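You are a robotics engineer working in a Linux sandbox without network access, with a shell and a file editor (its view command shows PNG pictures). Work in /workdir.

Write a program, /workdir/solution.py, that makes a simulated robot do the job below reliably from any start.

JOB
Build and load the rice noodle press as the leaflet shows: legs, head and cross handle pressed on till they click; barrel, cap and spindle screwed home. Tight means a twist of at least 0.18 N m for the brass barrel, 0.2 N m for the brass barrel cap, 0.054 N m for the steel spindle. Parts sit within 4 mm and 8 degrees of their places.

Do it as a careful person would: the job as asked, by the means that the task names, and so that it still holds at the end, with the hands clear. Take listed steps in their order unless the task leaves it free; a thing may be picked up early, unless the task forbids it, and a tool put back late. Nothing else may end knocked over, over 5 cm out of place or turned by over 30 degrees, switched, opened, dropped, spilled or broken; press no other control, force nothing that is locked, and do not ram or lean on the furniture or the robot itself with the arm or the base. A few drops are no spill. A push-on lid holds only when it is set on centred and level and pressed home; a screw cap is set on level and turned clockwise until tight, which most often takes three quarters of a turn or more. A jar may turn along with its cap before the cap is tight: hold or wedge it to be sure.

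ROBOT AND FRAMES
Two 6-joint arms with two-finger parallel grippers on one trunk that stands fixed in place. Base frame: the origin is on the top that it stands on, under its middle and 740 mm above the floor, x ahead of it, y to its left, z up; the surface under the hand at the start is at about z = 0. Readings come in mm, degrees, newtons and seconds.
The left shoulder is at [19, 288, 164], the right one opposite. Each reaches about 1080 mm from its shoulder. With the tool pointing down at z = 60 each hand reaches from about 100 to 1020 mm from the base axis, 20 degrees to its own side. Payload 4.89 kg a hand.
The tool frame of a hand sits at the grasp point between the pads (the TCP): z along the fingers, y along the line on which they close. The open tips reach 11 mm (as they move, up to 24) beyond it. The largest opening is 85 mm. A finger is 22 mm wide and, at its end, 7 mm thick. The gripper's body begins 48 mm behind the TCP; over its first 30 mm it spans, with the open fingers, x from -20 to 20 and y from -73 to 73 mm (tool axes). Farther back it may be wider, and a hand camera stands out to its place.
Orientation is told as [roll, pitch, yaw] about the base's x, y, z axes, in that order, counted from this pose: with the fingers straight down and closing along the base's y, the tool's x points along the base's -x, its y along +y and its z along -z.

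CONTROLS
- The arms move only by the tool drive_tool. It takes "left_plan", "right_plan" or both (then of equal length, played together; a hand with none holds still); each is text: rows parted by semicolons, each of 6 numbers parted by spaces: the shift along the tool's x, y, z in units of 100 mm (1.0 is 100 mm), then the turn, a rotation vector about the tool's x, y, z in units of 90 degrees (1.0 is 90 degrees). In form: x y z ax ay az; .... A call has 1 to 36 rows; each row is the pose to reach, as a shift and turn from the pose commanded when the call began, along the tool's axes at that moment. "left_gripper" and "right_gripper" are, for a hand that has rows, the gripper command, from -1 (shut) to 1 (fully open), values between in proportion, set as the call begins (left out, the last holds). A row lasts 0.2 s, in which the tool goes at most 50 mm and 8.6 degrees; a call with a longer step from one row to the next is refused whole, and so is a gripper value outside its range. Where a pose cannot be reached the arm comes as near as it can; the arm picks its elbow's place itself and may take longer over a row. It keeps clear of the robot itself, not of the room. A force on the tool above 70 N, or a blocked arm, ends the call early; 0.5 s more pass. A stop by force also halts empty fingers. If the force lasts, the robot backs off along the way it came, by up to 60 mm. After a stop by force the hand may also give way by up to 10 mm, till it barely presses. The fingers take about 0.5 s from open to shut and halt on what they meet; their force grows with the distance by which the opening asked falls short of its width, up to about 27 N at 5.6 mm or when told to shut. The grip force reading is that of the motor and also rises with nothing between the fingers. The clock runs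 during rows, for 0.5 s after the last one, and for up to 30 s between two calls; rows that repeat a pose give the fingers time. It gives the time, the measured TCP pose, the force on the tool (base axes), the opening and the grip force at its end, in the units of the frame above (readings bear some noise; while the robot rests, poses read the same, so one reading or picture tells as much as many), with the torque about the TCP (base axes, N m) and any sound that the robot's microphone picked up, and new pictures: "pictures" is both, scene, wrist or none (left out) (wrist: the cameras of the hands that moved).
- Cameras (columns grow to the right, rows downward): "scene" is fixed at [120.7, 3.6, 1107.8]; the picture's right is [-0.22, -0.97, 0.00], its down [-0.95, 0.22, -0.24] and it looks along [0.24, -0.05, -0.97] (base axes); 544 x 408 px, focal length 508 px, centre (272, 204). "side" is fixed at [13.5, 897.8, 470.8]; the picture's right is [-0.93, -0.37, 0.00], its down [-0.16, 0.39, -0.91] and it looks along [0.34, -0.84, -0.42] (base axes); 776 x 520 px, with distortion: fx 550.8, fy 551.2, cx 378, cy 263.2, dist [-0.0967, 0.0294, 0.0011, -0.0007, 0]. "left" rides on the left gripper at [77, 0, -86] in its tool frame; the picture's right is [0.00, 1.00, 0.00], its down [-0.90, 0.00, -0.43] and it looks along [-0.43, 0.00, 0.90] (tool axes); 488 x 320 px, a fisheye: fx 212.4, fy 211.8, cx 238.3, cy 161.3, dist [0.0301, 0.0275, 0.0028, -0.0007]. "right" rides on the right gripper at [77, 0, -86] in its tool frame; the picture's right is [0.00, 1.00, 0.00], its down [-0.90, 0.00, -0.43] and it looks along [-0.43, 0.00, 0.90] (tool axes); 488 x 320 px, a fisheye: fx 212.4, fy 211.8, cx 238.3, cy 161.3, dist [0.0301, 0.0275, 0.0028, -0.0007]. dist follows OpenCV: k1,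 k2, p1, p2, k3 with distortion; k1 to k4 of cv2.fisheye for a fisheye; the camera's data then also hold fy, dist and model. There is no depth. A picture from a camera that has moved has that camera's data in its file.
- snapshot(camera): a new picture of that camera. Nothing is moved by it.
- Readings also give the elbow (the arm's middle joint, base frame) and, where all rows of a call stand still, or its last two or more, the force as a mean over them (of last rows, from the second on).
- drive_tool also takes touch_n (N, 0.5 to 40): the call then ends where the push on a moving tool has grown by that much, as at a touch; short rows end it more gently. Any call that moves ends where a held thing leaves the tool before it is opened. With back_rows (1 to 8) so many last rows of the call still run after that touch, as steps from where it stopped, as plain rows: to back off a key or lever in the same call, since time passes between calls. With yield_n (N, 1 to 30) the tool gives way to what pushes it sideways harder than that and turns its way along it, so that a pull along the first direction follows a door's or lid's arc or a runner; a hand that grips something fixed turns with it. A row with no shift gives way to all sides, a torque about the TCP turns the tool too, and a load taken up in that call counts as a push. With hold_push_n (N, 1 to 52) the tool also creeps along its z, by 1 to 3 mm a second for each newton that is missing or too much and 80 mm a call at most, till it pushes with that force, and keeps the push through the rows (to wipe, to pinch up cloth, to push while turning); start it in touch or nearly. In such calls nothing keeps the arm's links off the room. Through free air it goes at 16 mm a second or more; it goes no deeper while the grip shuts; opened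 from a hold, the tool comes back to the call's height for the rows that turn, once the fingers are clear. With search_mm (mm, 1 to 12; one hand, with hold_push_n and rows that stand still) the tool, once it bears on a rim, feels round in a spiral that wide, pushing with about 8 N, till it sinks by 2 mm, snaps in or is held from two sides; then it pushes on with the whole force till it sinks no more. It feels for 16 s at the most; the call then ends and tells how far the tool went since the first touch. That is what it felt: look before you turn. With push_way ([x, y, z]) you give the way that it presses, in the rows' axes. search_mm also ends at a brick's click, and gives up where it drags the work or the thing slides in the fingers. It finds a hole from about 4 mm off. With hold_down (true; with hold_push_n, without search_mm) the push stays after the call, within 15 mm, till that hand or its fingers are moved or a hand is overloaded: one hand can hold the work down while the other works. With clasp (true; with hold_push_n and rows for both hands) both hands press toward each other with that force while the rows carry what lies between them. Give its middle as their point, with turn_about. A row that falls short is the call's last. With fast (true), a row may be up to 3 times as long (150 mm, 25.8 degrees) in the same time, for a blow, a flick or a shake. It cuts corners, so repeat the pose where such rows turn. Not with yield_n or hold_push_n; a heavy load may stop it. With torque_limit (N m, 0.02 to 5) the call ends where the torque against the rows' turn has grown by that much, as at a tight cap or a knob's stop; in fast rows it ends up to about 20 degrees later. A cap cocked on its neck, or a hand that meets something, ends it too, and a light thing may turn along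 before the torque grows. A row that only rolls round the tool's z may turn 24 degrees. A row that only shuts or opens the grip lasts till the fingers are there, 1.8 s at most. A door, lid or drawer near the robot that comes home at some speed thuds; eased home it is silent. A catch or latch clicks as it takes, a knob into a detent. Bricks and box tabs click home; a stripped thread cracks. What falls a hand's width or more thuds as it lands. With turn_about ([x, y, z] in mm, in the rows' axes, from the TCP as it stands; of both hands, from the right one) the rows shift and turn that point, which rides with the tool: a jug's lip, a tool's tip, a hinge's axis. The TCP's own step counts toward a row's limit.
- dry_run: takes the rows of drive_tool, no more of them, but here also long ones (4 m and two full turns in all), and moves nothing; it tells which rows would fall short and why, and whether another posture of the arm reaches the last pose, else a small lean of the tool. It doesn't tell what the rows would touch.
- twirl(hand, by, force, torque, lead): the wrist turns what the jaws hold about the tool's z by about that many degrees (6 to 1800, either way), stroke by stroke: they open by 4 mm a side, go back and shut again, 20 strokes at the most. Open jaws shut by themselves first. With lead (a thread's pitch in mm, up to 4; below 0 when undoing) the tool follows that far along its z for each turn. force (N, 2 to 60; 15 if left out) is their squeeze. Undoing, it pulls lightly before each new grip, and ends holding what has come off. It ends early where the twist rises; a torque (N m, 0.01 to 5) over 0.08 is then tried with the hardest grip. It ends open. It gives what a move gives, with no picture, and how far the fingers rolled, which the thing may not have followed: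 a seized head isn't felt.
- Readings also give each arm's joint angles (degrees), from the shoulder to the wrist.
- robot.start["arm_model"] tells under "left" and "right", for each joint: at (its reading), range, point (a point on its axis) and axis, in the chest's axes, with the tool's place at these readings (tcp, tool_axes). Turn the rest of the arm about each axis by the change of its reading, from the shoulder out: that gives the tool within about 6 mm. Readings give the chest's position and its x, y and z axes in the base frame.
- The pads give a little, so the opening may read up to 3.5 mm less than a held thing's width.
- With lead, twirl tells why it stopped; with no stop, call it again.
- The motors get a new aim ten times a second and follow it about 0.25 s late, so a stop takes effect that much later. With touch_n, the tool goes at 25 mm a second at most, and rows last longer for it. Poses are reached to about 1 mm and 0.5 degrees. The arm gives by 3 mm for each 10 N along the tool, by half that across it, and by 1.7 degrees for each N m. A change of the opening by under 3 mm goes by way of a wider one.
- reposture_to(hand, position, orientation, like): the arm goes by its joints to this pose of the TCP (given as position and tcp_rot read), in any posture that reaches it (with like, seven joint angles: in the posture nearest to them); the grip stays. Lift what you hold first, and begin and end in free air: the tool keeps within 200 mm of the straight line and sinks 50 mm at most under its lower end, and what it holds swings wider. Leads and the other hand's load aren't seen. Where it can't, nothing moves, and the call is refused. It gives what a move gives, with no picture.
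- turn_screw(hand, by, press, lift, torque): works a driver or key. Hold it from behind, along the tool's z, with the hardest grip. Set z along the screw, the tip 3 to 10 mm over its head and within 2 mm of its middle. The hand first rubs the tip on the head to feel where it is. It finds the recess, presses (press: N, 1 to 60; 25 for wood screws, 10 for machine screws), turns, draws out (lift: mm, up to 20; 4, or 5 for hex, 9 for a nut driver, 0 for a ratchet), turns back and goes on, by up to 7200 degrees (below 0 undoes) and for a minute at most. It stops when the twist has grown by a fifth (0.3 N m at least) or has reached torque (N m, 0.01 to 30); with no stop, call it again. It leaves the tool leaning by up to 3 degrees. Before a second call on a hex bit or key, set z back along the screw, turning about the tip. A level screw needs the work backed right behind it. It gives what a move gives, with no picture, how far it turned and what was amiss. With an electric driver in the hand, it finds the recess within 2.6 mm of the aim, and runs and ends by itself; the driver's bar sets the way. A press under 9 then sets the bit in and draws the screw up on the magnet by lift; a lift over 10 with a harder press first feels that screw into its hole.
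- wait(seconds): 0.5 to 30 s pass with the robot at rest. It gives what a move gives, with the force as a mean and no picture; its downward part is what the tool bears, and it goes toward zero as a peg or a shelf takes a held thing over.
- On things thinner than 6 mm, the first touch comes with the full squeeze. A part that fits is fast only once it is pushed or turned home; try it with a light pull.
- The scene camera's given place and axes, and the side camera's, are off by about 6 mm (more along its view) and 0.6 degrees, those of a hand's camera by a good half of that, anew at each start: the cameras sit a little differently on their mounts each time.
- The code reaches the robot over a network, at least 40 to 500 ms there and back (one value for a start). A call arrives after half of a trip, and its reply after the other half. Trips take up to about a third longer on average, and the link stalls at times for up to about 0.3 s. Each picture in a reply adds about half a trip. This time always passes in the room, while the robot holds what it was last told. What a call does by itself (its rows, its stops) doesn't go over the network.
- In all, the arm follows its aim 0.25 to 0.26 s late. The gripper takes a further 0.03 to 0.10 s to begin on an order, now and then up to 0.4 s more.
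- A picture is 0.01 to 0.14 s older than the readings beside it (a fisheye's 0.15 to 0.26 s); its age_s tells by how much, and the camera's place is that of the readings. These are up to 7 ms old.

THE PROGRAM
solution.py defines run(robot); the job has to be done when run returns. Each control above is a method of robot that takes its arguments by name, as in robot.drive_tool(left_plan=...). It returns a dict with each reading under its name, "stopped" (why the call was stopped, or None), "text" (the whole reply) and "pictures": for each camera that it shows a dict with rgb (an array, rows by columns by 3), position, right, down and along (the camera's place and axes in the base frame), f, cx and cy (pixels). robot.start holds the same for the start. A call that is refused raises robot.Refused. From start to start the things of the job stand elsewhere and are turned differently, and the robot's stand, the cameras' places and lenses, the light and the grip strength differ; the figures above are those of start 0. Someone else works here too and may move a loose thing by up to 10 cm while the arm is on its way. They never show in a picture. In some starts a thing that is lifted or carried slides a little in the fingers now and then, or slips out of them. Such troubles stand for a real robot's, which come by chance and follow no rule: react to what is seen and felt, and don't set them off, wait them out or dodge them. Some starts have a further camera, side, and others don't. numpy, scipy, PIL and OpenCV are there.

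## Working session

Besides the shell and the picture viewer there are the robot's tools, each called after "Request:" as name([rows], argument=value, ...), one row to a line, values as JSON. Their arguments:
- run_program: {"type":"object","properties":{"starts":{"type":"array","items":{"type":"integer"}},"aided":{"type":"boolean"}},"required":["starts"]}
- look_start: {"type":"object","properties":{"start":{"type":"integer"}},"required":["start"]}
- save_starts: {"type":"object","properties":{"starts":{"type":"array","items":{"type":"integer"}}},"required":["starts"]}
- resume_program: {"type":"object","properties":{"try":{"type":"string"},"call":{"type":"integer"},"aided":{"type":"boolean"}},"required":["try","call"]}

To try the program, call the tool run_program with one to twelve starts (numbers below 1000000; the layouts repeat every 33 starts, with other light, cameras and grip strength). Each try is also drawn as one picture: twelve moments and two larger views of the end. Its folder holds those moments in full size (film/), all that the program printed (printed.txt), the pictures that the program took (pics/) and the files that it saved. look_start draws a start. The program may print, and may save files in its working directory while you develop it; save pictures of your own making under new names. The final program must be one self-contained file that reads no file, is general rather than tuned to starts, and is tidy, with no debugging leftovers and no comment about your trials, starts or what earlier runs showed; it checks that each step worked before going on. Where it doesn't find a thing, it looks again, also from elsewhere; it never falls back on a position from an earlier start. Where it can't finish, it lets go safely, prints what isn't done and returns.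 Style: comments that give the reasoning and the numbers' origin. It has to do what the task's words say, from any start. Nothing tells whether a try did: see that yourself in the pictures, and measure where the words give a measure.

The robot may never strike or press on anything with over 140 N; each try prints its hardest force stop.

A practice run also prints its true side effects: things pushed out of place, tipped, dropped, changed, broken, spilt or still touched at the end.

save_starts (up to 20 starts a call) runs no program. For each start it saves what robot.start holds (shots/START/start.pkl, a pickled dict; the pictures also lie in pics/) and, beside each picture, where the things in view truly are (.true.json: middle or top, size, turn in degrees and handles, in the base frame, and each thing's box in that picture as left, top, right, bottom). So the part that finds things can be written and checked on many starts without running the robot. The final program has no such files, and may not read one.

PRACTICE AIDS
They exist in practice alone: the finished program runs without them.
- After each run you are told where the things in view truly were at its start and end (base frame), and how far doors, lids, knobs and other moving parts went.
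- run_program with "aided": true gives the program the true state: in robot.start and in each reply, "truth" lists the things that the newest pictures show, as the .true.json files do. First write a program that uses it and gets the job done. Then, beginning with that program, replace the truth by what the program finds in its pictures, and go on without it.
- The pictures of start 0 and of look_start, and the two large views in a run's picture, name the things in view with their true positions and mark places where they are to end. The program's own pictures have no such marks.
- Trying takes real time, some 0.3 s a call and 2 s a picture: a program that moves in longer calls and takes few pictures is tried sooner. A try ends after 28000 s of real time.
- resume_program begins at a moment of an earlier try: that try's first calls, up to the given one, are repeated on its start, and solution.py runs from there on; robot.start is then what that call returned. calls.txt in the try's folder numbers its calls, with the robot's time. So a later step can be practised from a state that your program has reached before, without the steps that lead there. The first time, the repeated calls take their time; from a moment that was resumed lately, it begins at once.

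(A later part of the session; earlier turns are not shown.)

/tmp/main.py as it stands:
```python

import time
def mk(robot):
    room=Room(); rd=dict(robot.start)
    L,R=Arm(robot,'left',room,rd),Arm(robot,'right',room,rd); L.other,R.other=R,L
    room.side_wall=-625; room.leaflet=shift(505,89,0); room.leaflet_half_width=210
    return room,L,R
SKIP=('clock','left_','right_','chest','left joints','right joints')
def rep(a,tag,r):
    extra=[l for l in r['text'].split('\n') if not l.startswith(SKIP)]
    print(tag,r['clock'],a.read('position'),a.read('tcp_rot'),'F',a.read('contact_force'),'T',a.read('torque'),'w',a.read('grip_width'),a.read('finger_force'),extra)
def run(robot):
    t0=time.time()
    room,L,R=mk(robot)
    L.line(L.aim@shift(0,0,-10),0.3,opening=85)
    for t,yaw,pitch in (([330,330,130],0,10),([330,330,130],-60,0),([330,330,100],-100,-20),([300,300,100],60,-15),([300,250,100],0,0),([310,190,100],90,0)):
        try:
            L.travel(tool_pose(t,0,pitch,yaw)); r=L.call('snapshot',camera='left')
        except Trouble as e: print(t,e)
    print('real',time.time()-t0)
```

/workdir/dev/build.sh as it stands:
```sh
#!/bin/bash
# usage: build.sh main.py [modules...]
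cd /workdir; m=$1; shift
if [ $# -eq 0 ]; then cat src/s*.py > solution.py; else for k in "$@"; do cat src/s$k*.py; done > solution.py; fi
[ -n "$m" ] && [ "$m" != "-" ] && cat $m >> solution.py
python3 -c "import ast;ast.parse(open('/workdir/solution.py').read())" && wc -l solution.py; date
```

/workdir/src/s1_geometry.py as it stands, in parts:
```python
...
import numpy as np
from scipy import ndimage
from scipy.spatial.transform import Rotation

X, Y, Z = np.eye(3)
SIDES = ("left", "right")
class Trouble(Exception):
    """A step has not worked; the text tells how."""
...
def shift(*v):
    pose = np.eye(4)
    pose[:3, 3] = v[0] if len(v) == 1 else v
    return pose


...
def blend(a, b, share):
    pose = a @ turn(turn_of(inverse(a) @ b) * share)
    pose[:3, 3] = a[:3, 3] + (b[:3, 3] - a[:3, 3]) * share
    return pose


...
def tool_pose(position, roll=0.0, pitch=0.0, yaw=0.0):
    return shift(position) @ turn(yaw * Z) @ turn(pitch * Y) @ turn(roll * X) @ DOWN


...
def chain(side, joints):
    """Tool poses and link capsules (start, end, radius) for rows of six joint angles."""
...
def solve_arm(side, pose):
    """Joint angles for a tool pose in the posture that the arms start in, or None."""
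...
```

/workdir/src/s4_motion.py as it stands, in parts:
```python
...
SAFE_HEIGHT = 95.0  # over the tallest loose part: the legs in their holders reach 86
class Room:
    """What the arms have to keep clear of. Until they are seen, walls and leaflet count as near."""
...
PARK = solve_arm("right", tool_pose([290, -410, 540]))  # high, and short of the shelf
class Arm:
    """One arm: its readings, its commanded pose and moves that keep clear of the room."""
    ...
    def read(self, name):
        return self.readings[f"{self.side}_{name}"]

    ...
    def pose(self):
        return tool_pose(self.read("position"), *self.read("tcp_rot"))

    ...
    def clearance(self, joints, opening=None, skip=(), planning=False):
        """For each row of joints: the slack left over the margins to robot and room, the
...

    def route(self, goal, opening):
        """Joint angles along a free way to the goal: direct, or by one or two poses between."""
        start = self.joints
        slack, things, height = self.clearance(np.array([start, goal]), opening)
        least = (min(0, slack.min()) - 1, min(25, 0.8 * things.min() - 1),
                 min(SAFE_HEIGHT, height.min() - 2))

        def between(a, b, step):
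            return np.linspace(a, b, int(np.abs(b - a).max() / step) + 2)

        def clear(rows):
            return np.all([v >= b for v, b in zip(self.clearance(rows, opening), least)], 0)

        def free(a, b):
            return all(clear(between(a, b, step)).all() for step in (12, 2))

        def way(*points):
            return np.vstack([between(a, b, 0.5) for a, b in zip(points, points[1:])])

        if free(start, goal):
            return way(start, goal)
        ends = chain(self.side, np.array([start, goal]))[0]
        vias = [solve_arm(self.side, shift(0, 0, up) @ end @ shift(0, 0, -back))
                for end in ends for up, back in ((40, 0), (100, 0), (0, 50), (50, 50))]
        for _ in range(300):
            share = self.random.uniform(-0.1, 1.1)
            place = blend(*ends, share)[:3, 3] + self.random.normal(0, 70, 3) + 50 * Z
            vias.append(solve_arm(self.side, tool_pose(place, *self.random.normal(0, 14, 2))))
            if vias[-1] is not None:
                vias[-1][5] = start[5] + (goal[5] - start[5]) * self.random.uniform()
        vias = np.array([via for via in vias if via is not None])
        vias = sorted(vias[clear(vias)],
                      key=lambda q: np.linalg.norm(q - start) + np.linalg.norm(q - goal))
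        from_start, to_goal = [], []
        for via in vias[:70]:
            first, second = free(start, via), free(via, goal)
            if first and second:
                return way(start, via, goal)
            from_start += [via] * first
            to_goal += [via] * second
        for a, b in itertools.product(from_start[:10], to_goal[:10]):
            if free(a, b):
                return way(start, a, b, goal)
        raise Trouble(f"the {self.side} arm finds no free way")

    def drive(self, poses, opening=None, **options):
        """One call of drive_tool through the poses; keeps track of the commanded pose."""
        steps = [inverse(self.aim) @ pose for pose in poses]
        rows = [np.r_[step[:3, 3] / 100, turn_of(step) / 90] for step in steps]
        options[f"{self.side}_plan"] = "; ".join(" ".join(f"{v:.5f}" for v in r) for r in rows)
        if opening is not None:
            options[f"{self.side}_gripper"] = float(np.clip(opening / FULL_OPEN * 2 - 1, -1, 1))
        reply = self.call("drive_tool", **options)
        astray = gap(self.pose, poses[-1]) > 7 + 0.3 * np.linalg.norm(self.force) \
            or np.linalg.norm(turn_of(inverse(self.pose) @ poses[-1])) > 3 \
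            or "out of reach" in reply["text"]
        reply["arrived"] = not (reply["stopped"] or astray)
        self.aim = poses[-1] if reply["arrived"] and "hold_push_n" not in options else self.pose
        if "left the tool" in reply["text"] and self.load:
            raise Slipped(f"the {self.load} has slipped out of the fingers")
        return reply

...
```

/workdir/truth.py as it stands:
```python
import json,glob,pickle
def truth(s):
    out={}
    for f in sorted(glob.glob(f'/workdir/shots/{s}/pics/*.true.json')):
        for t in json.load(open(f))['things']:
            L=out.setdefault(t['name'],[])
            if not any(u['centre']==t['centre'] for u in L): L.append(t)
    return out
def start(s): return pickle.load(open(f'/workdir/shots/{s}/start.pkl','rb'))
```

```bash
cd /workdir && cat src/s3_vision.py; cat dev/ds.py
```

```text
# ---------------------------------------------------------------------------------- seeing

# Colour classes: mean and spread of log(R/G), log(B/G) and log(G), each less the table's value.
COLOURS = {
    "table": ((0.00, -0.01, -0.10), (0.035, 0.035, 0.35)),
    "board": ((0.37, -0.22, 0.00), (0.05, 0.05, 0.35)),
    "green": ((-0.16, -0.02, -0.55), (0.07, 0.05, 0.30)),
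    "brass": ((0.42, -0.70, -0.20), (0.14, 0.22, 0.50)),
    "brown": ((0.49, -0.20, -0.55), (0.05, 0.07, 0.35)),
    "pale": ((0.19, 0.04, 0.10), (0.06, 0.07, 0.55)),
    "sheen": ((0.06, 0.01, 0.20), (0.035, 0.035, 0.25)),
    "dark": ((0.15, 0.03, -1.60), (0.08, 0.08, 0.35)),
}
CLASSES = list(COLOURS)
PIXEL = 1 / 212.0  # the angle that a pixel of a hand camera spans
FAINT_EDGE = 0.06  # relative change per pixel; the wood's grain and the noise give half of it
EDGE_NOISE = 1.5  # pixels; well over one edge's scatter, as neighbouring lines err alike


class Camera:
    """What is learnt about a hand camera: the error of its mount and the table's colour in it."""

    def __init__(self):
        self.error = np.eye(4)
        self.play = np.diag([4, 4, 4, 0.4, 0.4, 0.4])
        self.table = None


class View:
    """One picture of a hand camera, with the robot's own shape as it stood."""

    def __init__(self, picture, camera, spheres):
        self.camera, self.picture = camera, picture
        self.given = shift(picture["position"])
        axes = np.array([picture[name] for name in ("right", "down", "along")], float).T
        self.given[:3, :3] = Rotation.from_matrix(axes).as_matrix()
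        self.rgb = np.asarray(picture["rgb"], np.float32) + 6
        self.chances = None
        self.robot_depth = np.full(self.rgb.shape[:2], 9999, np.float32)
        depths = np.linalg.norm(spheres[:, :3] - self.eye, axis=1)
        columns, rows, _ = self.project(spheres[:, :3])
        for k in np.argsort(-depths):
            size = 1.08 * np.arcsin(min(1, spheres[k, 3] / depths[k])) / PIXEL
            cv2.circle(self.robot_depth, (int(columns[k]), int(rows[k])), int(size + 1), depths[k], -1)

    @property
    def pose(self):
        return self.given @ self.camera.error

    @property
    def eye(self):
        return self.pose[:3, 3]

    def project(self, points):
        """Pixel columns and rows, and whether they lie within the lens's image circle."""
        x, y, z = np.moveaxis(apply(inverse(self.pose), points), -1, 0)
        lens, aside = self.picture, np.hypot(x, y) + 1e-9
        angle = np.arctan2(aside, z)
        bent = angle * np.polyval([*lens["dist"][::-1], 1], angle ** 2) / aside
        column, row = lens["cx"] + lens["f"] * bent * x, lens["cy"] + lens["fy"] * bent * y
        height, width = self.rgb.shape[:2]
        inside = (angle < 1.09) & (abs(2 * column - width) < width - 6) \
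            & (abs(2 * row - height) < height - 6)
        return column.astype(np.float32), row.astype(np.float32), inside

    def sample(self, image, points):
        column, row, inside = self.project(points)
        shape = (-1, column.shape[-1])
        values = cv2.remap(image, column.reshape(shape), row.reshape(shape), cv2.INTER_LINEAR,
                           borderMode=cv2.BORDER_REPLICATE)
        return values.reshape(column.shape + image.shape[2:]), inside

    def sees(self, points, things=()):
        """Which points lie in the picture, hidden neither by the robot nor by one of the things."""
        column, row, free = self.project(points)
        rays = points - self.eye
        length = np.linalg.norm(rays, axis=-1)
        free[free] = self.robot_depth[row[free].astype(int), column[free].astype(int)] > length[free]
        for thing in things:
            if free.any():
                free[free] = thing.first_hit(self.eye, rays[free]) > 1 - 1.5 / length[free]
        return free

    def log_colours(self):
        red, green, blue = np.log(cv2.GaussianBlur(self.rgb, (0, 0), 0.7)).transpose(2, 0, 1)
        return np.dstack([red - green, blue - green, green])

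    def bench_colours(self):
        x, y = np.meshgrid(np.arange(100, 700, 8.0), np.arange(-520, 460, 8.0))
        points = np.dstack([x, y, 0 * x])
        return self.sample(self.log_colours(), points)[0][self.sees(points)]

    def classes(self):
        """For each pixel, the chance of each colour class."""
        if self.chances is None:
            bench, table = self.bench_colours(), self.camera.table.copy()
            same = bench[np.abs(bench - table)[:, :2].max(1) < 0.04]
            if len(same) > 100:
                table[2] = np.median(same[:, 2])
            colours = (self.log_colours() - table).astype(np.float32)
            odds = [(1 + (((colours - mean) / spread) ** 2).sum(-1) / 8) ** -5.5 / np.prod(spread)
                    for mean, spread in np.array(list(COLOURS.values()), np.float32)]
            self.chances = np.array(odds) / (np.sum(odds, 0) + 1)
            # Where wood and green blur into each other, a thin pale seam arises.
            pale = self.chances[CLASSES.index("pale")]
            pale[:] = cv2.morphologyEx(pale, cv2.MORPH_OPEN, np.ones((3, 3)))
        return self.chances


def learn_table_colour(views):
    """The table is the largest even patch among the greener half of what lies on the bench."""
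    colours = np.vstack([view.bench_colours() for view in views])
    greener = colours[colours[:, 0] < np.percentile(colours[:, 0], 50)][::7]
    alike = np.abs(greener[:, None, :2] - greener[::20, :2]).max(-1) < 0.025
    views[0].camera.table = np.median(greener[alike[:, alike.sum(0).argmax()]], 0)


class Scan:
    """How likely an edge is, on short lines across a thing's outline, out to reach pixels."""

    def __init__(self, thing, view, others, reach):
        scale = np.linalg.norm(thing.centre - view.eye) * PIXEL
        points, out, tangents, border, colours = thing.outline(
            view.eye, max(2.5 * scale, thing.radius / 25))
        keep = view.sees(points, others)
        self.points, self.out, self.border = points[keep], out[keep], border[keep]
        self.thing, self.view, self.count, self.share = thing, view, keep.sum(), keep.mean()
        if not self.count:
            return
        self.scale = np.linalg.norm(self.points - view.eye, axis=1) * PIXEL
        self.offsets = np.arange(-reach, reach + 0.1, 0.5)
        across = self.scale[:, None] * self.out
        line = self.points[:, None] + across[:, None] * self.offsets[:, None]
        aside = (self.scale[:, None] * tangents[keep])[:, None]
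        rgb, inside = view.sample(view.rgb, np.array([line - aside, line, line + aside]))
        rgb = rgb.mean(0)
        change = ndimage.gaussian_filter1d(rgb, 1.0, 1, 1) / ndimage.gaussian_filter1d(rgb, 8, 1)
        light = change.mean(-1)
        # A change of hue counts threefold, as a shadow's edge has none.
        edge = 2 * np.sqrt(light ** 2 + 9 * ((change - light[..., None]) ** 2).sum(-1)) + 1e-6
        crest = (edge / ndimage.maximum_filter1d(edge, 5, 1)) ** 12
        column, row, _ = view.project(line)
        own = ndimage.map_coordinates(view.classes(), np.broadcast_arrays(
            colours[keep][:, None], row, column), order=1, mode="nearest")
        self.contrast = ndimage.correlate1d(own, np.r_[[0.25] * 4, 0, 0, 0, [-0.25] * 4], 1)
        tint = np.where(self.border[:, None], 0.4 + 0.6 * np.clip(self.contrast, 0, 1), 0.6)
        self.odds = inside.all(0) * crest * tint * edge ** 2 / (edge ** 2 + FAINT_EDGE ** 2)

    def slopes(self, pivot):
        """How many pixels each line's edge moves for a mm of shift or a degree of turn."""
        turning = np.radians(np.cross(self.points - pivot, self.out))
        return np.hstack([self.out, turning]) / self.scale[:, None]

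    def evidence(self, blur):
        """The log odds that the edge lies at each offset rather than anywhere on its line."""
        odds = ndimage.gaussian_filter1d(self.odds, 2 * blur, 1) + 0.03
        return np.log(odds / odds.mean(1, keepdims=True)) \
            + 0.5 * self.border[:, None] * self.contrast


def scans_of(thing, views, others, reach):
    near = [other for other in others if other is not thing
            and np.linalg.norm(other.centre - thing.centre) < other.radius + thing.radius + 80]
    scans = [Scan(thing, view, near, reach) for view in views]
    return [scan for scan in scans if scan.count > 5]


def moved(pose, pivot, step):
    return shift(pivot + step[:3]) @ turn(step[3:]) @ shift(-pivot) @ pose


def rate(thing, views, others=()):
    """Sets the thing's score: the mean evidence along its outline, and its weight: their sum."""
    values = [scan.evidence(0.6)[:, len(scan.offsets) // 2] for scan in scans_of(thing, views, others, 7)]
    values = np.concatenate(values + [np.zeros(10)])
    thing.score, thing.weight = values.mean(), values.sum()
    return thing.score


def slide(thing, views, others, steps, reach=12):
    """Moves the thing by the one of the steps (shift, turn) that the pictures bear out best."""
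    total = np.zeros(len(steps))
    for scan in scans_of(thing, views, others, reach):
        evidence = np.pad(scan.evidence(1.0), ((0, 0), (1, 1)))
        places = np.rint(2 * (scan.slopes(thing.centre) @ steps.T + reach) + 1).astype(int)
        total += np.take_along_axis(evidence, np.clip(places, 0, evidence.shape[1] - 1), 1).sum(0)
    thing.pose = moved(thing.pose, thing.centre, steps[total.argmax()])
    return total.max()


def grid(x=0, y=0, z=0, yaw=0, step=2.0):
    """Steps for slide, out to so many mm and degrees."""
    spans = [np.arange(-(span // step), span // step + 1) * step for span in (x, y, z, 0, 0, yaw)]
    return np.array(list(itertools.product(*spans)))


def adjust(things, views, others=(), cameras=(), blurs=(2.0, 1.0, 0.6)):
    """Least squares on the edges for the things' poses and the cameras' mounts. Each line's edge
    is the mean of its odds under a bell that narrows from round to round. A thing's play, the
    spreads of its six freedoms as columns, says how far it may stray from where it began."""
    bodies = [*things, *cameras]
    begun = [body.error if body in cameras else body.pose for body in bodies]
    for blur in blurs:
        scans = [scan for thing in things
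                 for scan in scans_of(thing, views, [*things, *others], 2 + 2.5 * blur)]
        if not scans:
            return
        slopes = np.zeros((sum(scan.count for scan in scans), len(bodies), 6))
        for scan, end in zip(scans, np.cumsum([scan.count for scan in scans])):
            rows, view = slice(end - scan.count, end), scan.view
            slopes[rows, bodies.index(scan.thing)] = scan.slopes(scan.thing.centre)
            if view.camera in cameras:
                slopes[rows, bodies.index(view.camera)] = \
                    -scan.slopes(view.eye) @ np.kron(np.eye(2), view.pose[:3, :3])
        slopes = slopes.reshape(len(slopes), -1)
        odds, offsets = np.vstack([scan.odds for scan in scans]), scans[0].offsets
        strayed, spread = [], np.zeros((6 * len(bodies),) * 2)
        for k, (body, first) in enumerate(zip(bodies, begun)):
            if body in cameras:
                strayed += [*body.error[:3, 3], *turn_of(body.error)]
            else:
                change = body.pose @ inverse(first)
                strayed += [*body.centre - apply(inverse(change), body.centre), *turn_of(change)]
            spread[6 * k:6 * k + 6, 6 * k:6 * k + 6] = body.play @ body.play.T + 1e-6 * np.eye(6)
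        stiffness, step = np.linalg.inv(spread), np.zeros(6 * len(bodies))
        for width in np.geomspace(blur, 0.6 * blur + 0.15, 8):
            near = odds * np.exp(-0.5 * ((offsets - (slopes @ step)[:, None]) / width) ** 2)
            found = near.sum(1) + 1e-9
            weighted = slopes.T * (found / (found + 0.3)) / EDGE_NOISE ** 2
            step = np.linalg.solve(weighted @ slopes + stiffness,
                                   weighted @ (near @ offsets / found) - stiffness @ strayed)
        for body, part in zip(bodies, step.reshape(-1, 6)):
            if body in cameras:
                body.error = body.error @ shift(part[:3]) @ turn(part[3:])
            else:
                body.pose = moved(body.pose, body.centre, part)


# ---------------------------------------------------------------------------------- finding

class Votes:
    """For each point of a grid, how well the views agree on each colour class there."""

    def __init__(self, views, low, high, step):
        self.step = step
        x, y, self.heights = map(np.arange, low, high, (step, step, 1.5 * step))
        self.points = np.stack(np.meshgrid(self.heights, x, y, indexing="ij"), -1)[..., (1, 2, 0)]
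        total, count = 0, 0
        for view in views:
            seen = view.sees(self.points)[..., None]
            logs = np.log(0.15 + view.classes()).transpose(1, 2, 0)
            total, count = total + view.sample(logs, self.points)[0] * seen, count + seen
        # The geometric mean carves away what only one line of sight supports.
        votes = np.exp((total + 0.5 * np.log(0.25)) / (count + 0.5)) - 0.15
        self.votes = dict(zip(CLASSES, np.moveaxis(votes, -1, 0).astype(np.float32)))

    def strike(self, thing):
        """Takes out the votes that a thing already found accounts for."""
        near = np.linalg.norm((self.points - thing.centre)[..., :2], axis=-1) < thing.radius + 10
        lowered = np.minimum(self.points[near], (np.inf, np.inf, thing.centre[2]))
        near[near] = np.minimum(thing.distance(self.points[near]), thing.distance(lowered)) < 5
        for solid in thing.solids:
            self.votes[solid.colour][near] = 0

    def match(self, thing):
        """For each place on the bench: the votes inside the thing less those round it."""
        span = self.step * np.arange(-(thing.radius // self.step) - 4, thing.radius // self.step + 5)
        points = np.stack(np.meshgrid(self.heights, span, span, indexing="ij"), -1)[..., (1, 2, 0)]
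        points[..., :2] += thing.centre[:2]
        colour, total = thing.solids[-1 if thing.kind == "handle" else 0].colour, 0
        distance = thing.distance(points, 3.7 * self.step)
        inside = distance < 0.6 * self.step
        around = (distance > 1.7 * self.step) & (distance < 3.7 * self.step)
        around &= inside.any((1, 2), keepdims=True)
        pattern = inside / (inside.sum() + 1e-9) - around / (around.sum() + 1e-9)
        for level in np.flatnonzero(pattern.any((1, 2))):
            total = total + cv2.filter2D(self.votes[colour][level], -1, pattern[level],
                                         borderType=cv2.BORDER_CONSTANT)
        return total

    def seeds(self, kind, poses, allowed):
        """Things of that kind in one of the poses, shifted over the bench; best matches first."""
        things = [Thing(kind, pose) for pose in poses]
        matches = np.array([self.match(thing) for thing in things]) * allowed
        for _ in range(10):
            k, i, j = np.unravel_index(matches.argmax(), matches.shape)
            if matches[k, i, j] < 0.04:
                return
            place = self.points[0, i, j]
            yield Thing(kind, shift((place - things[k].centre) * (X + Y)) @ poses[k])
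            alike = [angle_between(pose[:3, 2], poses[k][:3, 2]) < 40 for pose in poses]
            near = np.linalg.norm(self.points[0] - place, axis=-1) < 0.8 * things[k].radius
            matches *= 1 - np.outer(alike, near).reshape(matches.shape)


# How far a part leans with one side on a board's edge: 12 mm over most of its foot's width.
LEANS = {"dish": 15, "head": 7, "disc": 18, "barrel": 16, "dough": 25, "piston": 28, "cap": 16}
POST_LEVELS = {"disc": 20, "handle": 19, "leg": 14}
ROLLERS = ("barrel", "dough", "piston", "leg", "spindle")
FAIR_SCORE = 0.4  # a true fit scores 0.5 to 1.4, one on some other thing 0.3 at the most


def levels_of(kind):
    return (0,) if kind in FIXTURES else {0, 12, POST_LEVELS.get(kind, 0)}


def lowest(thing):
    return thing.surface(4.0)[:, 2].min()


def resting_poses(kind, fallen=False):
    """The ways a thing can rest on the bench; one that has fallen may lie any way up."""
    if kind in FIXTURES:
        return [turn(yaw * Z) for yaw in ((0,) if kind == "base" else range(-24, 25, 4))]
    yaws = {"head": range(0, 120, 8), "handle": range(0, 180, 12)}.get(kind, (0,))
    turns = [turn(yaw * Z) for yaw in yaws]
    if fallen and kind in ("dish", "head", "cap", "handle", "spindle"):
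        turns += [upright @ turn(180 * X) for upright in turns]
    if kind in ROLLERS or kind == "handle" and fallen:
        # The spindle lies on its knob and its tip, 9 degrees off the level.
        turns += [turn(yaw * Z) @ turn((81 if kind == "spindle" else 90) * X)
                  for yaw in range(0, 360 if kind in ("spindle", "handle") else 180, 15)]
    return [shift(0, 0, level - lowest(Thing(kind, pose))) @ pose for pose in turns
            for level in (levels_of(kind) if tilt_of(pose) < 1 else (0, 12))]


def nearest_views(thing, views, count):
    probes = thing.centre + 0.4 * thing.radius * np.array([X, -X, Y, -Y, 0 * Z])
    views = [view for view in views if view.sees(probes).sum() >= 3]
    return sorted(views, key=lambda view: np.linalg.norm(view.eye - thing.centre))[:count]


def refine(thing, views, others, blurs=(2.0, 1.0, 0.6)):
    """Fits a thing on the bench. One that may stand flat there is fitted so, which is finer."""
    thing.play = FLAT if thing.kind in FIXTURES else LOOSE
    adjust([thing], views, others, blurs=blurs)
    rate(thing, views, others)
    if thing.kind in FIXTURES or tilt_of(thing.pose) > 25:
        return
    for level in sorted(levels_of(thing.kind), key=lambda level: abs(level - thing.pose[2, 3]))[:2]:
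        flat = Thing(thing.kind, shift(*thing.centre[:2], level) @ turn(yaw_of(thing.pose) * Z))
        adjust([flat], views, others, blurs=blurs[-2:])
        boards = [other for other in others if "board" in other.kind]
        sunk = level == 0 and any(b.distance(flat.surface(4.0)).min() < -2.5 for b in boards)
        borne = level == 0 or any(b.distance(flat.pose[None, :3, 3])[0] < 6 for b in boards)
        if borne and not sunk and rate(flat, views, others) > 0.8 * thing.score:
            thing.pose, thing.play, thing.score, thing.weight = flat.pose, FLAT, flat.score, flat.weight
            return


def variants(seed):
    """What the colours don't tell apart: the base's turn, a part's lean or which end is which."""
    steps = [0 * Z]
    if seed.kind == "base":
        steps = [yaw * Z for yaw in range(0, 120, 8)]
    elif seed.kind in LEANS and abs(seed.pose[2, 2]) > 0.9:
        steps += [LEANS[seed.kind] * heading(angle) for angle in range(0, 360, 45)]
    elif seed.kind in ROLLERS and abs(seed.pose[2, 2]) < 0.5:
        steps += [yaw * Z for yaw in (-12, 12) + (180,) * (seed.kind == "spindle")]
    return [Thing(seed.kind, moved(seed.pose, seed.centre, np.r_[0, 0, 0, step])) for step in steps]


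def plausible(thing, others):
    """Whether a thing is borne out by the pictures, rests on the bench and is in nothing else."""
    points = thing.surface(4.0)
    return thing.score > FAIR_SCORE and -4 < points[:, 2].min() < 26 and not any(
        (other.distance(points) < -4).mean() > 0.1
        or np.linalg.norm(other.centre - thing.centre) < 0.7 * min(other.radius, thing.radius, 40)
        and other.kind not in FIXTURES for other in others)


def fit_from(seed, views, others):
    """The best fit near a seed."""
    near, fixture = nearest_views(seed, views, 4), seed.kind in FIXTURES
    steps = grid(10, 10, 0, 4) if fixture else grid(6, 6, 6, 4 * (seed.kind in ("head", "handle")))
    tries = sorted(variants(seed), key=lambda thing: -slide(thing, near[:2], others, steps))[:2]
    for thing in tries:
        refine(thing, near, others, (4.0,) * fixture + (2.0, 1.0, 0.6))
        thing.views = list(views)
    return max(tries, key=lambda thing: thing.weight)


def find(kind, votes, views, others, allowed=True, fallen=False):
    """The thing of that kind that the views bear out best, or None. After a fair fit, only
    other postures at the same place are still tried."""
    best = None
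    for seed in votes.seeds(kind, resting_poses(kind, fallen), allowed):
        fair = best is not None and best.score > FAIR_SCORE + 0.1
        if fair and (kind in FIXTURES or np.linalg.norm(seed.centre - best.centre) > 15):
            continue
        thing = fit_from(seed, views, others)
        if plausible(thing, others) and (best is None or thing.weight > best.weight):
            best = thing
    return best


def table_edges(views):
    """The y of the table's right and left edges: where its colour ends along most of its depth."""
    votes = Votes(views, (130, -860, 0), (450, 860, 1), 5)
    green = np.percentile(votes.votes["table"][0], 75, axis=0) > 0.3
    y = votes.points[0, 0, :, 1][ndimage.binary_opening(green, np.ones(4))]
    return y.min(initial=-520.0), y.max(initial=480.0)
import sys,glob,pickle,time,os
src=''.join(open(f).read() for f in sorted(glob.glob('/workdir/src/s[123]*.py')))
exec(compile(src,'mod','exec'))
from PIL import Image
NAME={'noodle press base':'base','noodle dish':'dish','pierced brass disc':'disc','rice dough roll':'dough','wooden piston':'piston','steel leg':'leg','three-armed press head':'head','brass barrel':'barrel','brass barrel cap':'cap','steel spindle':'spindle','cross handle':'handle','noodle press leaflet':'leaflet','press barrel board':'right board','press frame board':'left board'}
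def true_thing(t):
    k=NAME[t['name']]; c=np.array(t['centre']); P=shift(c[0],c[1],t['foot_top_z'][0])@turn((t['yaw']+90)*Z)
    if k=='head': P=P@shift(-18,0,0)
    if k=='leaflet': P=P@shift(-97,0,0)
    if k=='handle': P=P@turn(90*Z)
    th=Thing(k,P); th.truth=t; return th
def hand_mask(tool,op):
    h=hand_spheres(op); h=h[h[:,0]<50]; return np.c_[apply(tool,h[:,:3]),h[:,3]+1.5]
def dataset(f):
    D=pickle.load(open(f,'rb')); cams={s:Camera() for s in SIDES}; views=[]; T={}
    for d in D:
        sp=hand_mask(d['tool'],d['opening']); q=solve_arm(d['side'],d['tool'])
        if q is not None:
            c,r=link_spheres(chain(d['side'],q)[1][:6]); sp=np.vstack([sp,np.c_[c[0],r]])
        v=View(d['pic'],cams[d['side']],sp); v.side=d['side']; v.tag=d['tag']; v.tool=d['tool']; v.truth=d.get('truth'); views.append(v)
        for t in d.get('truth') or []:
            if t['name'] in NAME:
                key=t['name']+(str(round(t['centre'][1]/30)) if t['name']=='steel leg' else '')
                T[key]=t
    for s in SIDES: learn_table_colour([v for v in views if v.side==s and v.tag=='survey'])
    return views,cams,[true_thing(t) for t in T.values()]
def crop(view,thing,others=(),n=300,size=None,draw=True,more=()):
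    c=thing.centre; a=unit(c-view.eye); r=unit(np.cross(a,Z if abs(a[2])<.97 else X)); d=np.cross(a,r); size=size or 2.1*thing.radius
    g=(np.arange(n)-n/2+.5)*size/n
    u,v,_=view.project(c+g[None,:,None]*r+g[:,None,None]*d)
    im=np.clip(cv2.remap(view.rgb,u,v,cv2.INTER_CUBIC)-6,0,255).astype(np.uint8).copy()
    if draw:
      for th in (thing,*more):
        p,out,t,b,_=th.outline(view.eye,size/n*5); k=view.sees(p,others); p,b=p[k],b[k]
        q=view.eye+(p-view.eye)*((c-view.eye)@a/((p-view.eye)@a))[:,None]-c
        for x,y,bb in zip(q@r/size*n+n/2-.5,q@d/size*n+n/2-.5,b):
            if 0<=x<n-1 and 0<=y<n-1: im[int(round(y)),int(round(x))]=(255,0,0) if bb else (0,255,255)
    return im
def sheet(ims,cols,path):
    while len(ims)%cols: ims=ims+[np.zeros_like(ims[0])]
    Image.fromarray(np.vstack([np.hstack(ims[i:i+cols]) for i in range(0,len(ims),cols)])).save(path)
FILES=sorted(glob.glob('/workdir/runs/011_*/data.pkl'))
np.set_printoptions(precision=2,suppress=True,linewidth=150,legacy='1.25')
def calibrated(f,redo=False):
    views,cams,things=dataset(f); c='/tmp/cal_'+f.split('/')[-2]+'.pkl'
    if redo or not os.path.exists(c):
        big=[t for t in things if t.kind in('base','left board','right board')]
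        rest=[t for t in things if t not in big and t.truth['tilt']<1 and t.kind!='leaflet']
        vs=[v for v in views if v.tag in('survey','calib')]
        adjust(big,vs,rest,list(cams.values()),(4,2,1,0.6))
        for t in rest: adjust([t],close(views,t,5),big+rest)
        pickle.dump(([t.pose for t in things],[x.error for x in cams.values()]),open(c,'wb'))
    P,E=pickle.load(open(c,'rb'))
    for t,p in zip(things,P): t.pose=p
    for x,e in zip(cams.values(),E): x.error=e
    return views,cams,things
def close(views,t,n):
    vs=[v for v in views if v.sees(t.centre[None])[0]]
    return sorted(vs,key=lambda v:np.linalg.norm(v.eye-t.centre))[:n]
```

```bash
cd /workdir && cat > /tmp/a.py <<'E'
import sys; sys.argv=['x','0','0']
exec(open('/workdir/dev/plan_test.py').read())
for s in (0,27,22,5):
    room=Room(); rd=dict(start(s)); rd['clicked']=0
    arms=[Arm(None,x,room,rd) for x in SIDES]; arms[0].other,arms[1].other=arms[1],arms[0]
    for a in arms:
        q=np.linspace(a.joints,PARK,8)
        print(s,a.side,a.joints,PARK); print(*a.clearance(q,85),sep='\n')
        try: print(len(a.route(PARK,85)))
        except Trouble as e: print(e)
E
python3 /tmp/a.py; cat runs/027_start0/notes.txt
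```

```text
0 left [17.3  8.  84.4 92.4 90.  17.3] [-33.11 -30.24  80.46  50.22  90.   -33.11]
[   7.55  -37.38  -78.17 -114.39 -105.7   -56.67   -4.43   47.62]
[95.5 95.5 95.5 95.5 95.5 95.5 95.5 95.5]
[104. 104. 104. 104. 104. 104. 104. 104.]
the left arm finds no free way
0 right [-10.8  -5.7  96.4  90.9  90.2 -10.8] [-33.11 -30.24  80.46  50.22  90.   -33.11]
[ -6.46 -42.56 -76.73 -95.17 -69.06 -31.31   3.    22.48]
[95.5 95.5 95.5 95.5 95.5 95.5 95.5 95.5]
[104. 104. 104. 104. 104. 104. 104. 104.]
the right arm finds no free way
27 left [12.6  3.  89.6 92.7 90.  12.6] [-33.11 -30.24  80.46  50.22  90.   -33.11]
[   5.19  -36.57  -75.16 -110.12  -92.74  -47.99   -0.31   47.62]
[95.5 95.5 95.5 95.5 95.5 95.5 95.5 95.5]
[104. 104. 104. 104. 104. 104. 104. 104.]
the left arm finds no free way
27 right [ -4.  -12.5 110.1  97.5  90.   -4. ] [-33.11 -30.24  80.46  50.22  90.   -33.11]
[ 47.34   7.38 -33.6  -73.23 -56.94 -25.13   6.16  22.48]
[95.5 95.5 95.5 95.5 95.5 95.5 95.5 95.5]
[104. 104. 104. 104. 104. 104. 104. 104.]
the right arm finds no free way
22 left [42.2  9.5 87.  96.6 90.  42.3] [-33.11 -30.24  80.46  50.22  90.   -33.11]
[ 37.03 -12.97 -58.8  -99.85 -97.28 -57.4   -6.76  47.62]
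[95.5 95.5 95.5 95.5 95.5 95.5 95.5 95.5]
[104. 104. 104. 104. 104. 104. 104. 104.]
236
22 right [-36.2 -36.2 119.2  83.1  90.1 -36.2] [-33.11 -30.24  80.46  50.22  90.   -33.11]
[-11.04 -10.19  -7.89  -4.21   0.77   6.94  14.22  22.48]
[95.5 95.5 95.5 95.5 95.5 95.5 95.5 95.5]
[104. 104. 104. 104. 104. 104. 104. 104.]
79
5 left [17.6 22.1 71.9 94.  90.  17.6] [-33.11 -30.24  80.46  50.22  90.   -33.11]
[   9.    -14.66  -67.7  -112.89 -140.59  -85.03  -17.51   47.62]
[95.5 95.5 95.5 95.5 95.5 95.5 95.5 95.5]
[104. 104. 104. 104. 104. 104. 104. 104.]
the left arm finds no free way
5 right [-13.  -11.6 112.2 100.7  90.2 -13. ] [-33.11 -30.24  80.46  50.22  90.   -33.11]
[  0.88  -9.89 -20.66 -63.25 -62.1  -28.8    2.53  22.48]
[95.5 95.5 95.5 95.5 95.5 95.5 95.5 95.5]
[104. 104. 104. 104. 104. 104. 104. 104.]
169
[0|0] CRASH Traceback (most recent call last):
  File "solution.py", line 1912, in run
    try: _run(_Logged(robot))
         ~~~~^^^^^^^^^^^^^^^^
  File "solution.py", line 1846, in run
    arm.park()
    ~~~~~~~~^^
  File "solution.py", line 1078, in park
    self.go_to(PARK)
    ~~~~~~~~~~^^^^^^
  File "solution.py", line 1062, in go_to
    way = self.route(joints, self.opening if opening is None else max(opening, self.opening))
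  File "solution.py", line 1011, in route
    raise Trouble(f"the {self.side} arm finds no free way")
<run_path>.Trouble: the left arm finds no free way

[0|0] END real 4 cpu 5
```

```bash
cd /workdir && python3 - <<'E'
import re
p='src/s4_motion.py'; s=open(p).read()
a=s.index('    def route(self'); b=s.index('    def drive(self')
s=s[:a]+'''    def route(self, goal, opening):
        """Joint angles along a free way to the goal: the shortest through a net of random poses,
        whose links are checked only as they are needed."""
        start = self.joints
        slack, things, height = self.clearance(np.array([start, goal]), opening)
        least = (min(0, slack.min()) - 1, min(25, 0.8 * things.min() - 1),
                 min(SAFE_HEIGHT, height.min() - 2))

        def between(a, b, step):
            return np.linspace(a, b, int(np.abs(b - a).max() / step) + 2)

        def clear(rows):
            return np.all([v >= b for v, b in zip(self.clearance(rows, opening), least)], 0)

        def free(a, b):
            return all(clear(between(a, b, step)).all() for step in (12, 2))

        if free(start, goal):
            return between(start, goal, 0.5)
        ends = chain(self.side, np.array([start, goal]))[0]
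        vias = [solve_arm(self.side, shift(0, 0, up) @ end @ shift(0, 0, -back))
                for end in ends for up, back in ((40, 0), (100, 0), (0, 50), (50, 50), (-150, 0))]
        for k in range(300):
            place = blend(*ends, self.random.uniform())[:3, 3] + 50 * Z
            place = place if k % 2 else (300, place[1], 260)  # the middle of the free room
            vias.append(solve_arm(self.side, tool_pose(place + self.random.normal(0, 70, 3),
                                                       *self.random.normal(0, 14, 2))))
            if vias[-1] is not None:
                vias[-1][5] = start[5] + (goal[5] - start[5]) * self.random.uniform()
        vias = np.array([start] + [via for via in vias if via is not None])
        nodes = np.vstack([start, goal, vias[1:][clear(vias)[1:]][:90]])
        # Long links are seldom free, so they count for more; each corner costs a little too.
        lengths = np.linalg.norm((nodes[:, None] - nodes) * (1, 1, 1, 0.6, 0.6, 0.3), axis=-1)
        lengths, checked = lengths + lengths ** 2 / 200 + 6, set()
        for _ in range(500):
            before = csgraph.dijkstra(lengths, indices=1, return_predecessors=True)[1]
            if before[0] < 0:
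                break
            way = [0]
            while way[-1] != 1:
                way.append(before[way[-1]])
            for a, b in zip(way, way[1:]):
                if (a, b) not in checked and not free(nodes[a], nodes[b]):
                    lengths[a, b] = lengths[b, a] = np.inf
                    break
                checked.add((a, b))
            else:
                return np.vstack([between(nodes[a], nodes[b], 0.5) for a, b in zip(way, way[1:])])
        raise Trouble(f"the {self.side} arm finds no free way")

'''+s[b:]
open(p,'w').write(s)
p='src/s1_geometry.py'; s=open(p).read()
s=s.replace("from scipy import ndimage\n","from scipy import ndimage\nfrom scipy.sparse import csgraph\n")
open(p,'w').write(s)
E
cat > /tmp/a.py <<'E'
import sys; sys.argv=['x','0','0']
exec(open('/workdir/dev/plan_test.py').read())
for s in range(0,40):
    room=Room(); rd=dict(start(s)); rd['clicked']=0
    arms=[Arm(None,x,room,rd) for x in SIDES]; arms[0].other,arms[1].other=arms[1],arms[0]
    o=[]
    for a in arms:
        t=time.time()
        try: o+=[len(a.route(PARK,85)),round(time.time()-t,1),a.pose[:3,3].round()]
        except Trouble as e: o.append(e)
    print(s,*o)
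E
python3 /tmp/a.py
```

```text
0 181 1.1 [546. 128. 326.] 135 1.3 [ 528. -373.  340.]
1 215 1.2 [387. -32. 332.] 82 0.0 [ 385. -462.  297.]
2 185 1.6 [553.  96. 274.] 122 0.5 [ 436. -352.  339.]
3 184 1.8 [549. 112. 246.] 134 0.7 [ 456. -327.  308.]
4 187 2.0 [553.  94. 293.] 138 0.7 [ 461. -319.  296.]
5 216 1.4 [640.  96. 288.] 130 0.9 [ 480. -380.  266.]
6 181 1.8 [545. 133. 280.] 115 0.7 [ 432. -358.  265.]
7 212 1.5 [640.  95. 280.] 183 1.5 [ 653. -282.  272.]
8 222 1.2 [474. -13. 300.] 118 0.7 [ 427. -363.  313.]
9 181 1.7 [547. 126. 252.] 142 0.6 [ 519. -346.  312.]
10 168 1.3 [528. 188. 256.] 171 1.4 [ 570. -364.  327.]
11 221 1.0 [383. -62. 320.] 147 0.4 [ 513. -282.  272.]
12 230 1.0 [474. -34. 287.] 99 0.0 [ 374. -472.  236.]
13 144 0.7 [521. 207. 252.] 154 0.8 [ 521. -208.  329.]
14 198 0.9 [548. 122. 342.] 159 0.8 [ 674. -420.  270.]
15 184 1.0 [475.  12. 288.] 115 0.2 [ 353. -436.  244.]
16 208 0.8 [557.  70. 334.] 110 0.3 [ 392. -401.  313.]
17 182 1.1 [548. 118. 293.] 156 0.9 [ 560. -352.  276.]
18 192 0.8 [537. 163. 333.] 155 0.7 [ 602. -327.  280.]
19 139 0.6 [648. 266. 237.] 138 0.6 [ 484. -284.  300.]
20 181 1.6 [570. 170. 253.] 128 0.4 [ 442. -345.  322.]
21 185 0.8 [550. 108. 315.] 104 0.5 [ 412. -381.  242.]
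22 241 0.7 [385. -56. 296.] 79 0.0 [ 332. -453.  313.]
23 182 0.8 [549. 117. 315.] 157 0.7 [ 546. -332.  259.]
24 187 0.8 [553.  92. 308.] 121 0.3 [ 428. -362.  339.]
25 195 2.0 [559.  49. 246.] 145 1.7 [ 513. -282.  245.]
26 166 1.5 [524. 202. 297.] 136 0.4 [ 489. -275.  303.]
27 170 1.2 [532. 177. 328.] 141 0.8 [ 465. -314.  286.]
28 191 2.5 [560.  37. 245.] 125 0.9 [ 530. -425.  275.]
29 270 1.5 [466. -88. 324.] 101 0.4 [ 368. -423.  298.]
30 211 1.1 [551. 106. 322.] 109 0.6 [ 424. -368.  292.]
31 173 1.4 [538. 159. 295.] 153 0.8 [ 562. -332.  284.]
32 200 1.5 [608. 132. 296.] 117 0.7 [ 438. -351.  266.]
33 184 1.5 [550. 111. 269.] 107 0.7 [ 408. -385.  322.]
34 283 2.2 [553. -95. 244.] 98 0.5 [ 413. -461.  263.]
35 213 1.8 [616.  96. 288.] 134 0.5 [ 448. -337.  305.]
36 166 1.7 [540. 152. 259.] 156 0.6 [ 536. -297.  244.]
37 220 1.6 [555.  79. 310.] 137 1.4 [ 530. -389.  297.]
38 200 1.6 [559.  44. 287.] 126 0.8 [ 571. -421.  292.]
39 195 1.9 [557.  64. 290.] 132 0.8 [ 532. -433.  292.]
```

```bash
cd /workdir && dev/build.sh dev/main_dev.py && python3 -c "import ast;ast.parse(open('solution.py').read())" && python3 -m pyflakes solution.py 2>&1 | head
```

```text
1920 solution.py
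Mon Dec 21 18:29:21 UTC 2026
python3.13: No module named pyflakes
```

Request:
run_program(starts=[0,27], aided=true)

```text
start 0: the program ran to its end; ended at 305 s after 113 calls; force stops 0; side effects: none; picture: runs/028_start0/film.png
truly, at the start (base frame, mm): noodle press base middle [320.0, 9.0, 11.0], turned -93.0 degrees; noodle dish middle [230.0, 188.0, 21.0], turned -143.0 degrees; pierced brass disc middle [238.0, -150.0, 23.0], turned -90.0 degrees; rice dough roll middle [428.0, -364.0, 29.0], turned -73.0 degrees; wooden piston middle [168.0, -163.0, 13.0], turned 173.0 degrees; steel leg middle [413.0, 332.0, 50.0], turned -89.0 degrees; steel leg middle [414.0, 262.0, 50.0], turned -89.0 degrees; steel leg middle [414.0, 192.0, 50.0], turned -89.0 degrees; three-armed press head middle [270.0, 386.0, 24.0], turned -118.0 degrees; brass barrel middle [422.0, -219.0, 46.0], turned 165.0 degrees; brass barrel cap middle [246.0, -234.0, 23.0], turned -135.0 degrees; steel spindle middle [393.0, -126.0, 44.0], turned 117.0 degrees; cross handle middle [323.0, -295.0, 27.0], turned -90.0 degrees; noodle press leaflet middle [601.0, 89.0, 133.0], turned -92.0 degrees; press barrel board middle [328.0, -240.0, 17.0], turned -90.0 degrees; press frame board middle [323.0, 282.0, 12.0], turned -89.0 degrees
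truly, at the end (base frame, mm): noodle press base middle [320.0, 9.0, 11.0], turned -93.0 degrees; noodle dish middle [230.0, 188.0, 21.0], turned -143.0 degrees; pierced brass disc middle [238.0, -150.0, 23.0], turned -90.0 degrees; rice dough roll middle [428.0, -364.0, 29.0], turned -73.0 degrees; wooden piston middle [168.0, -163.0, 13.0], turned 173.0 degrees; steel leg middle [413.0, 332.0, 50.0], turned -89.0 degrees; steel leg middle [414.0, 262.0, 50.0], turned -89.0 degrees; steel leg middle [414.0, 192.0, 50.0], turned -89.0 degrees; three-armed press head middle [270.0, 386.0, 24.0], turned -118.0 degrees; brass barrel middle [422.0, -219.0, 46.0], turned 165.0 degrees; brass barrel cap middle [246.0, -234.0, 23.0], turned -135.0 degrees; steel spindle middle [393.0, -126.0, 44.0], turned 117.0 degrees; cross handle middle [323.0, -295.0, 27.0], turned -90.0 degrees
not done: the leg 1 can't be grasped where it is

start 27: the program ran to its end; ended at 1183 s after 627 calls; force stops 0; side effects: none; picture: runs/028_start27/film.png
truly, at the start (base frame, mm): noodle press base middle [283.0, 37.0, 11.0], turned -90.0 degrees; noodle dish middle [275.0, 219.0, 21.0], turned -111.0 degrees; pierced brass disc middle [238.0, -150.0, 23.0], turned -90.0 degrees; rice dough roll middle [324.0, -148.0, 29.0], turned -49.0 degrees; wooden piston middle [271.0, -233.0, 25.0], turned -110.0 degrees; steel leg middle [394.0, 369.0, 50.0], turned -85.0 degrees; steel leg middle [400.0, 299.0, 50.0], turned -85.0 degrees; steel leg middle [406.0, 229.0, 50.0], turned -85.0 degrees; three-armed press head middle [319.0, 487.0, 20.0], turned -20.0 degrees; brass barrel middle [435.0, -203.0, 46.0], turned 127.0 degrees; brass barrel cap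 middle [510.0, -293.0, 11.0], turned 58.0 degrees; steel spindle middle [172.0, -311.0, 32.0], turned 40.0 degrees; cross handle middle [323.0, -295.0, 27.0], turned -90.0 degrees; noodle press leaflet middle [608.0, 82.0, 133.0], turned -88.0 degrees; press barrel board middle [328.0, -240.0, 17.0], turned -90.0 degrees; press frame board middle [309.0, 311.0, 12.0], turned -85.0 degrees
truly, at the end (base frame, mm): noodle press base middle [283.0, 37.0, 11.0], turned -90.0 degrees; noodle dish middle [283.0, 39.0, 19.0], turned -127.0 degrees; pierced brass disc middle [282.0, 36.0, 83.0], turned -88.0 degrees; rice dough roll middle [283.0, 34.0, 103.0], turned -54.0 degrees; wooden piston middle [283.0, 37.0, 133.0], turned -95.0 degrees; steel leg middle [246.0, -25.0, 47.0], turned -131.0 degrees; steel leg middle [247.0, 100.0, 47.0], turned -103.0 degrees; steel leg middle [355.0, 37.0, 47.0], turned -106.0 degrees; three-armed press head middle [301.0, 37.0, 85.0], turned -91.0 degrees; brass barrel middle [283.0, 37.0, 120.0], turned 139.0 degrees; brass barrel cap middle [283.0, 37.0, 156.0], turned 105.0 degrees; steel spindle middle [283.0, 37.0, 179.0], turned 40.0 degrees; cross handle middle [283.0, 37.0, 209.0], turned -91.0 degrees
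truly, parts that move: brown carton right wall turns from 90 (shut) to 0 (open) degrees: 2 at the start, 2 to 2 on the way, 2 at the end
```

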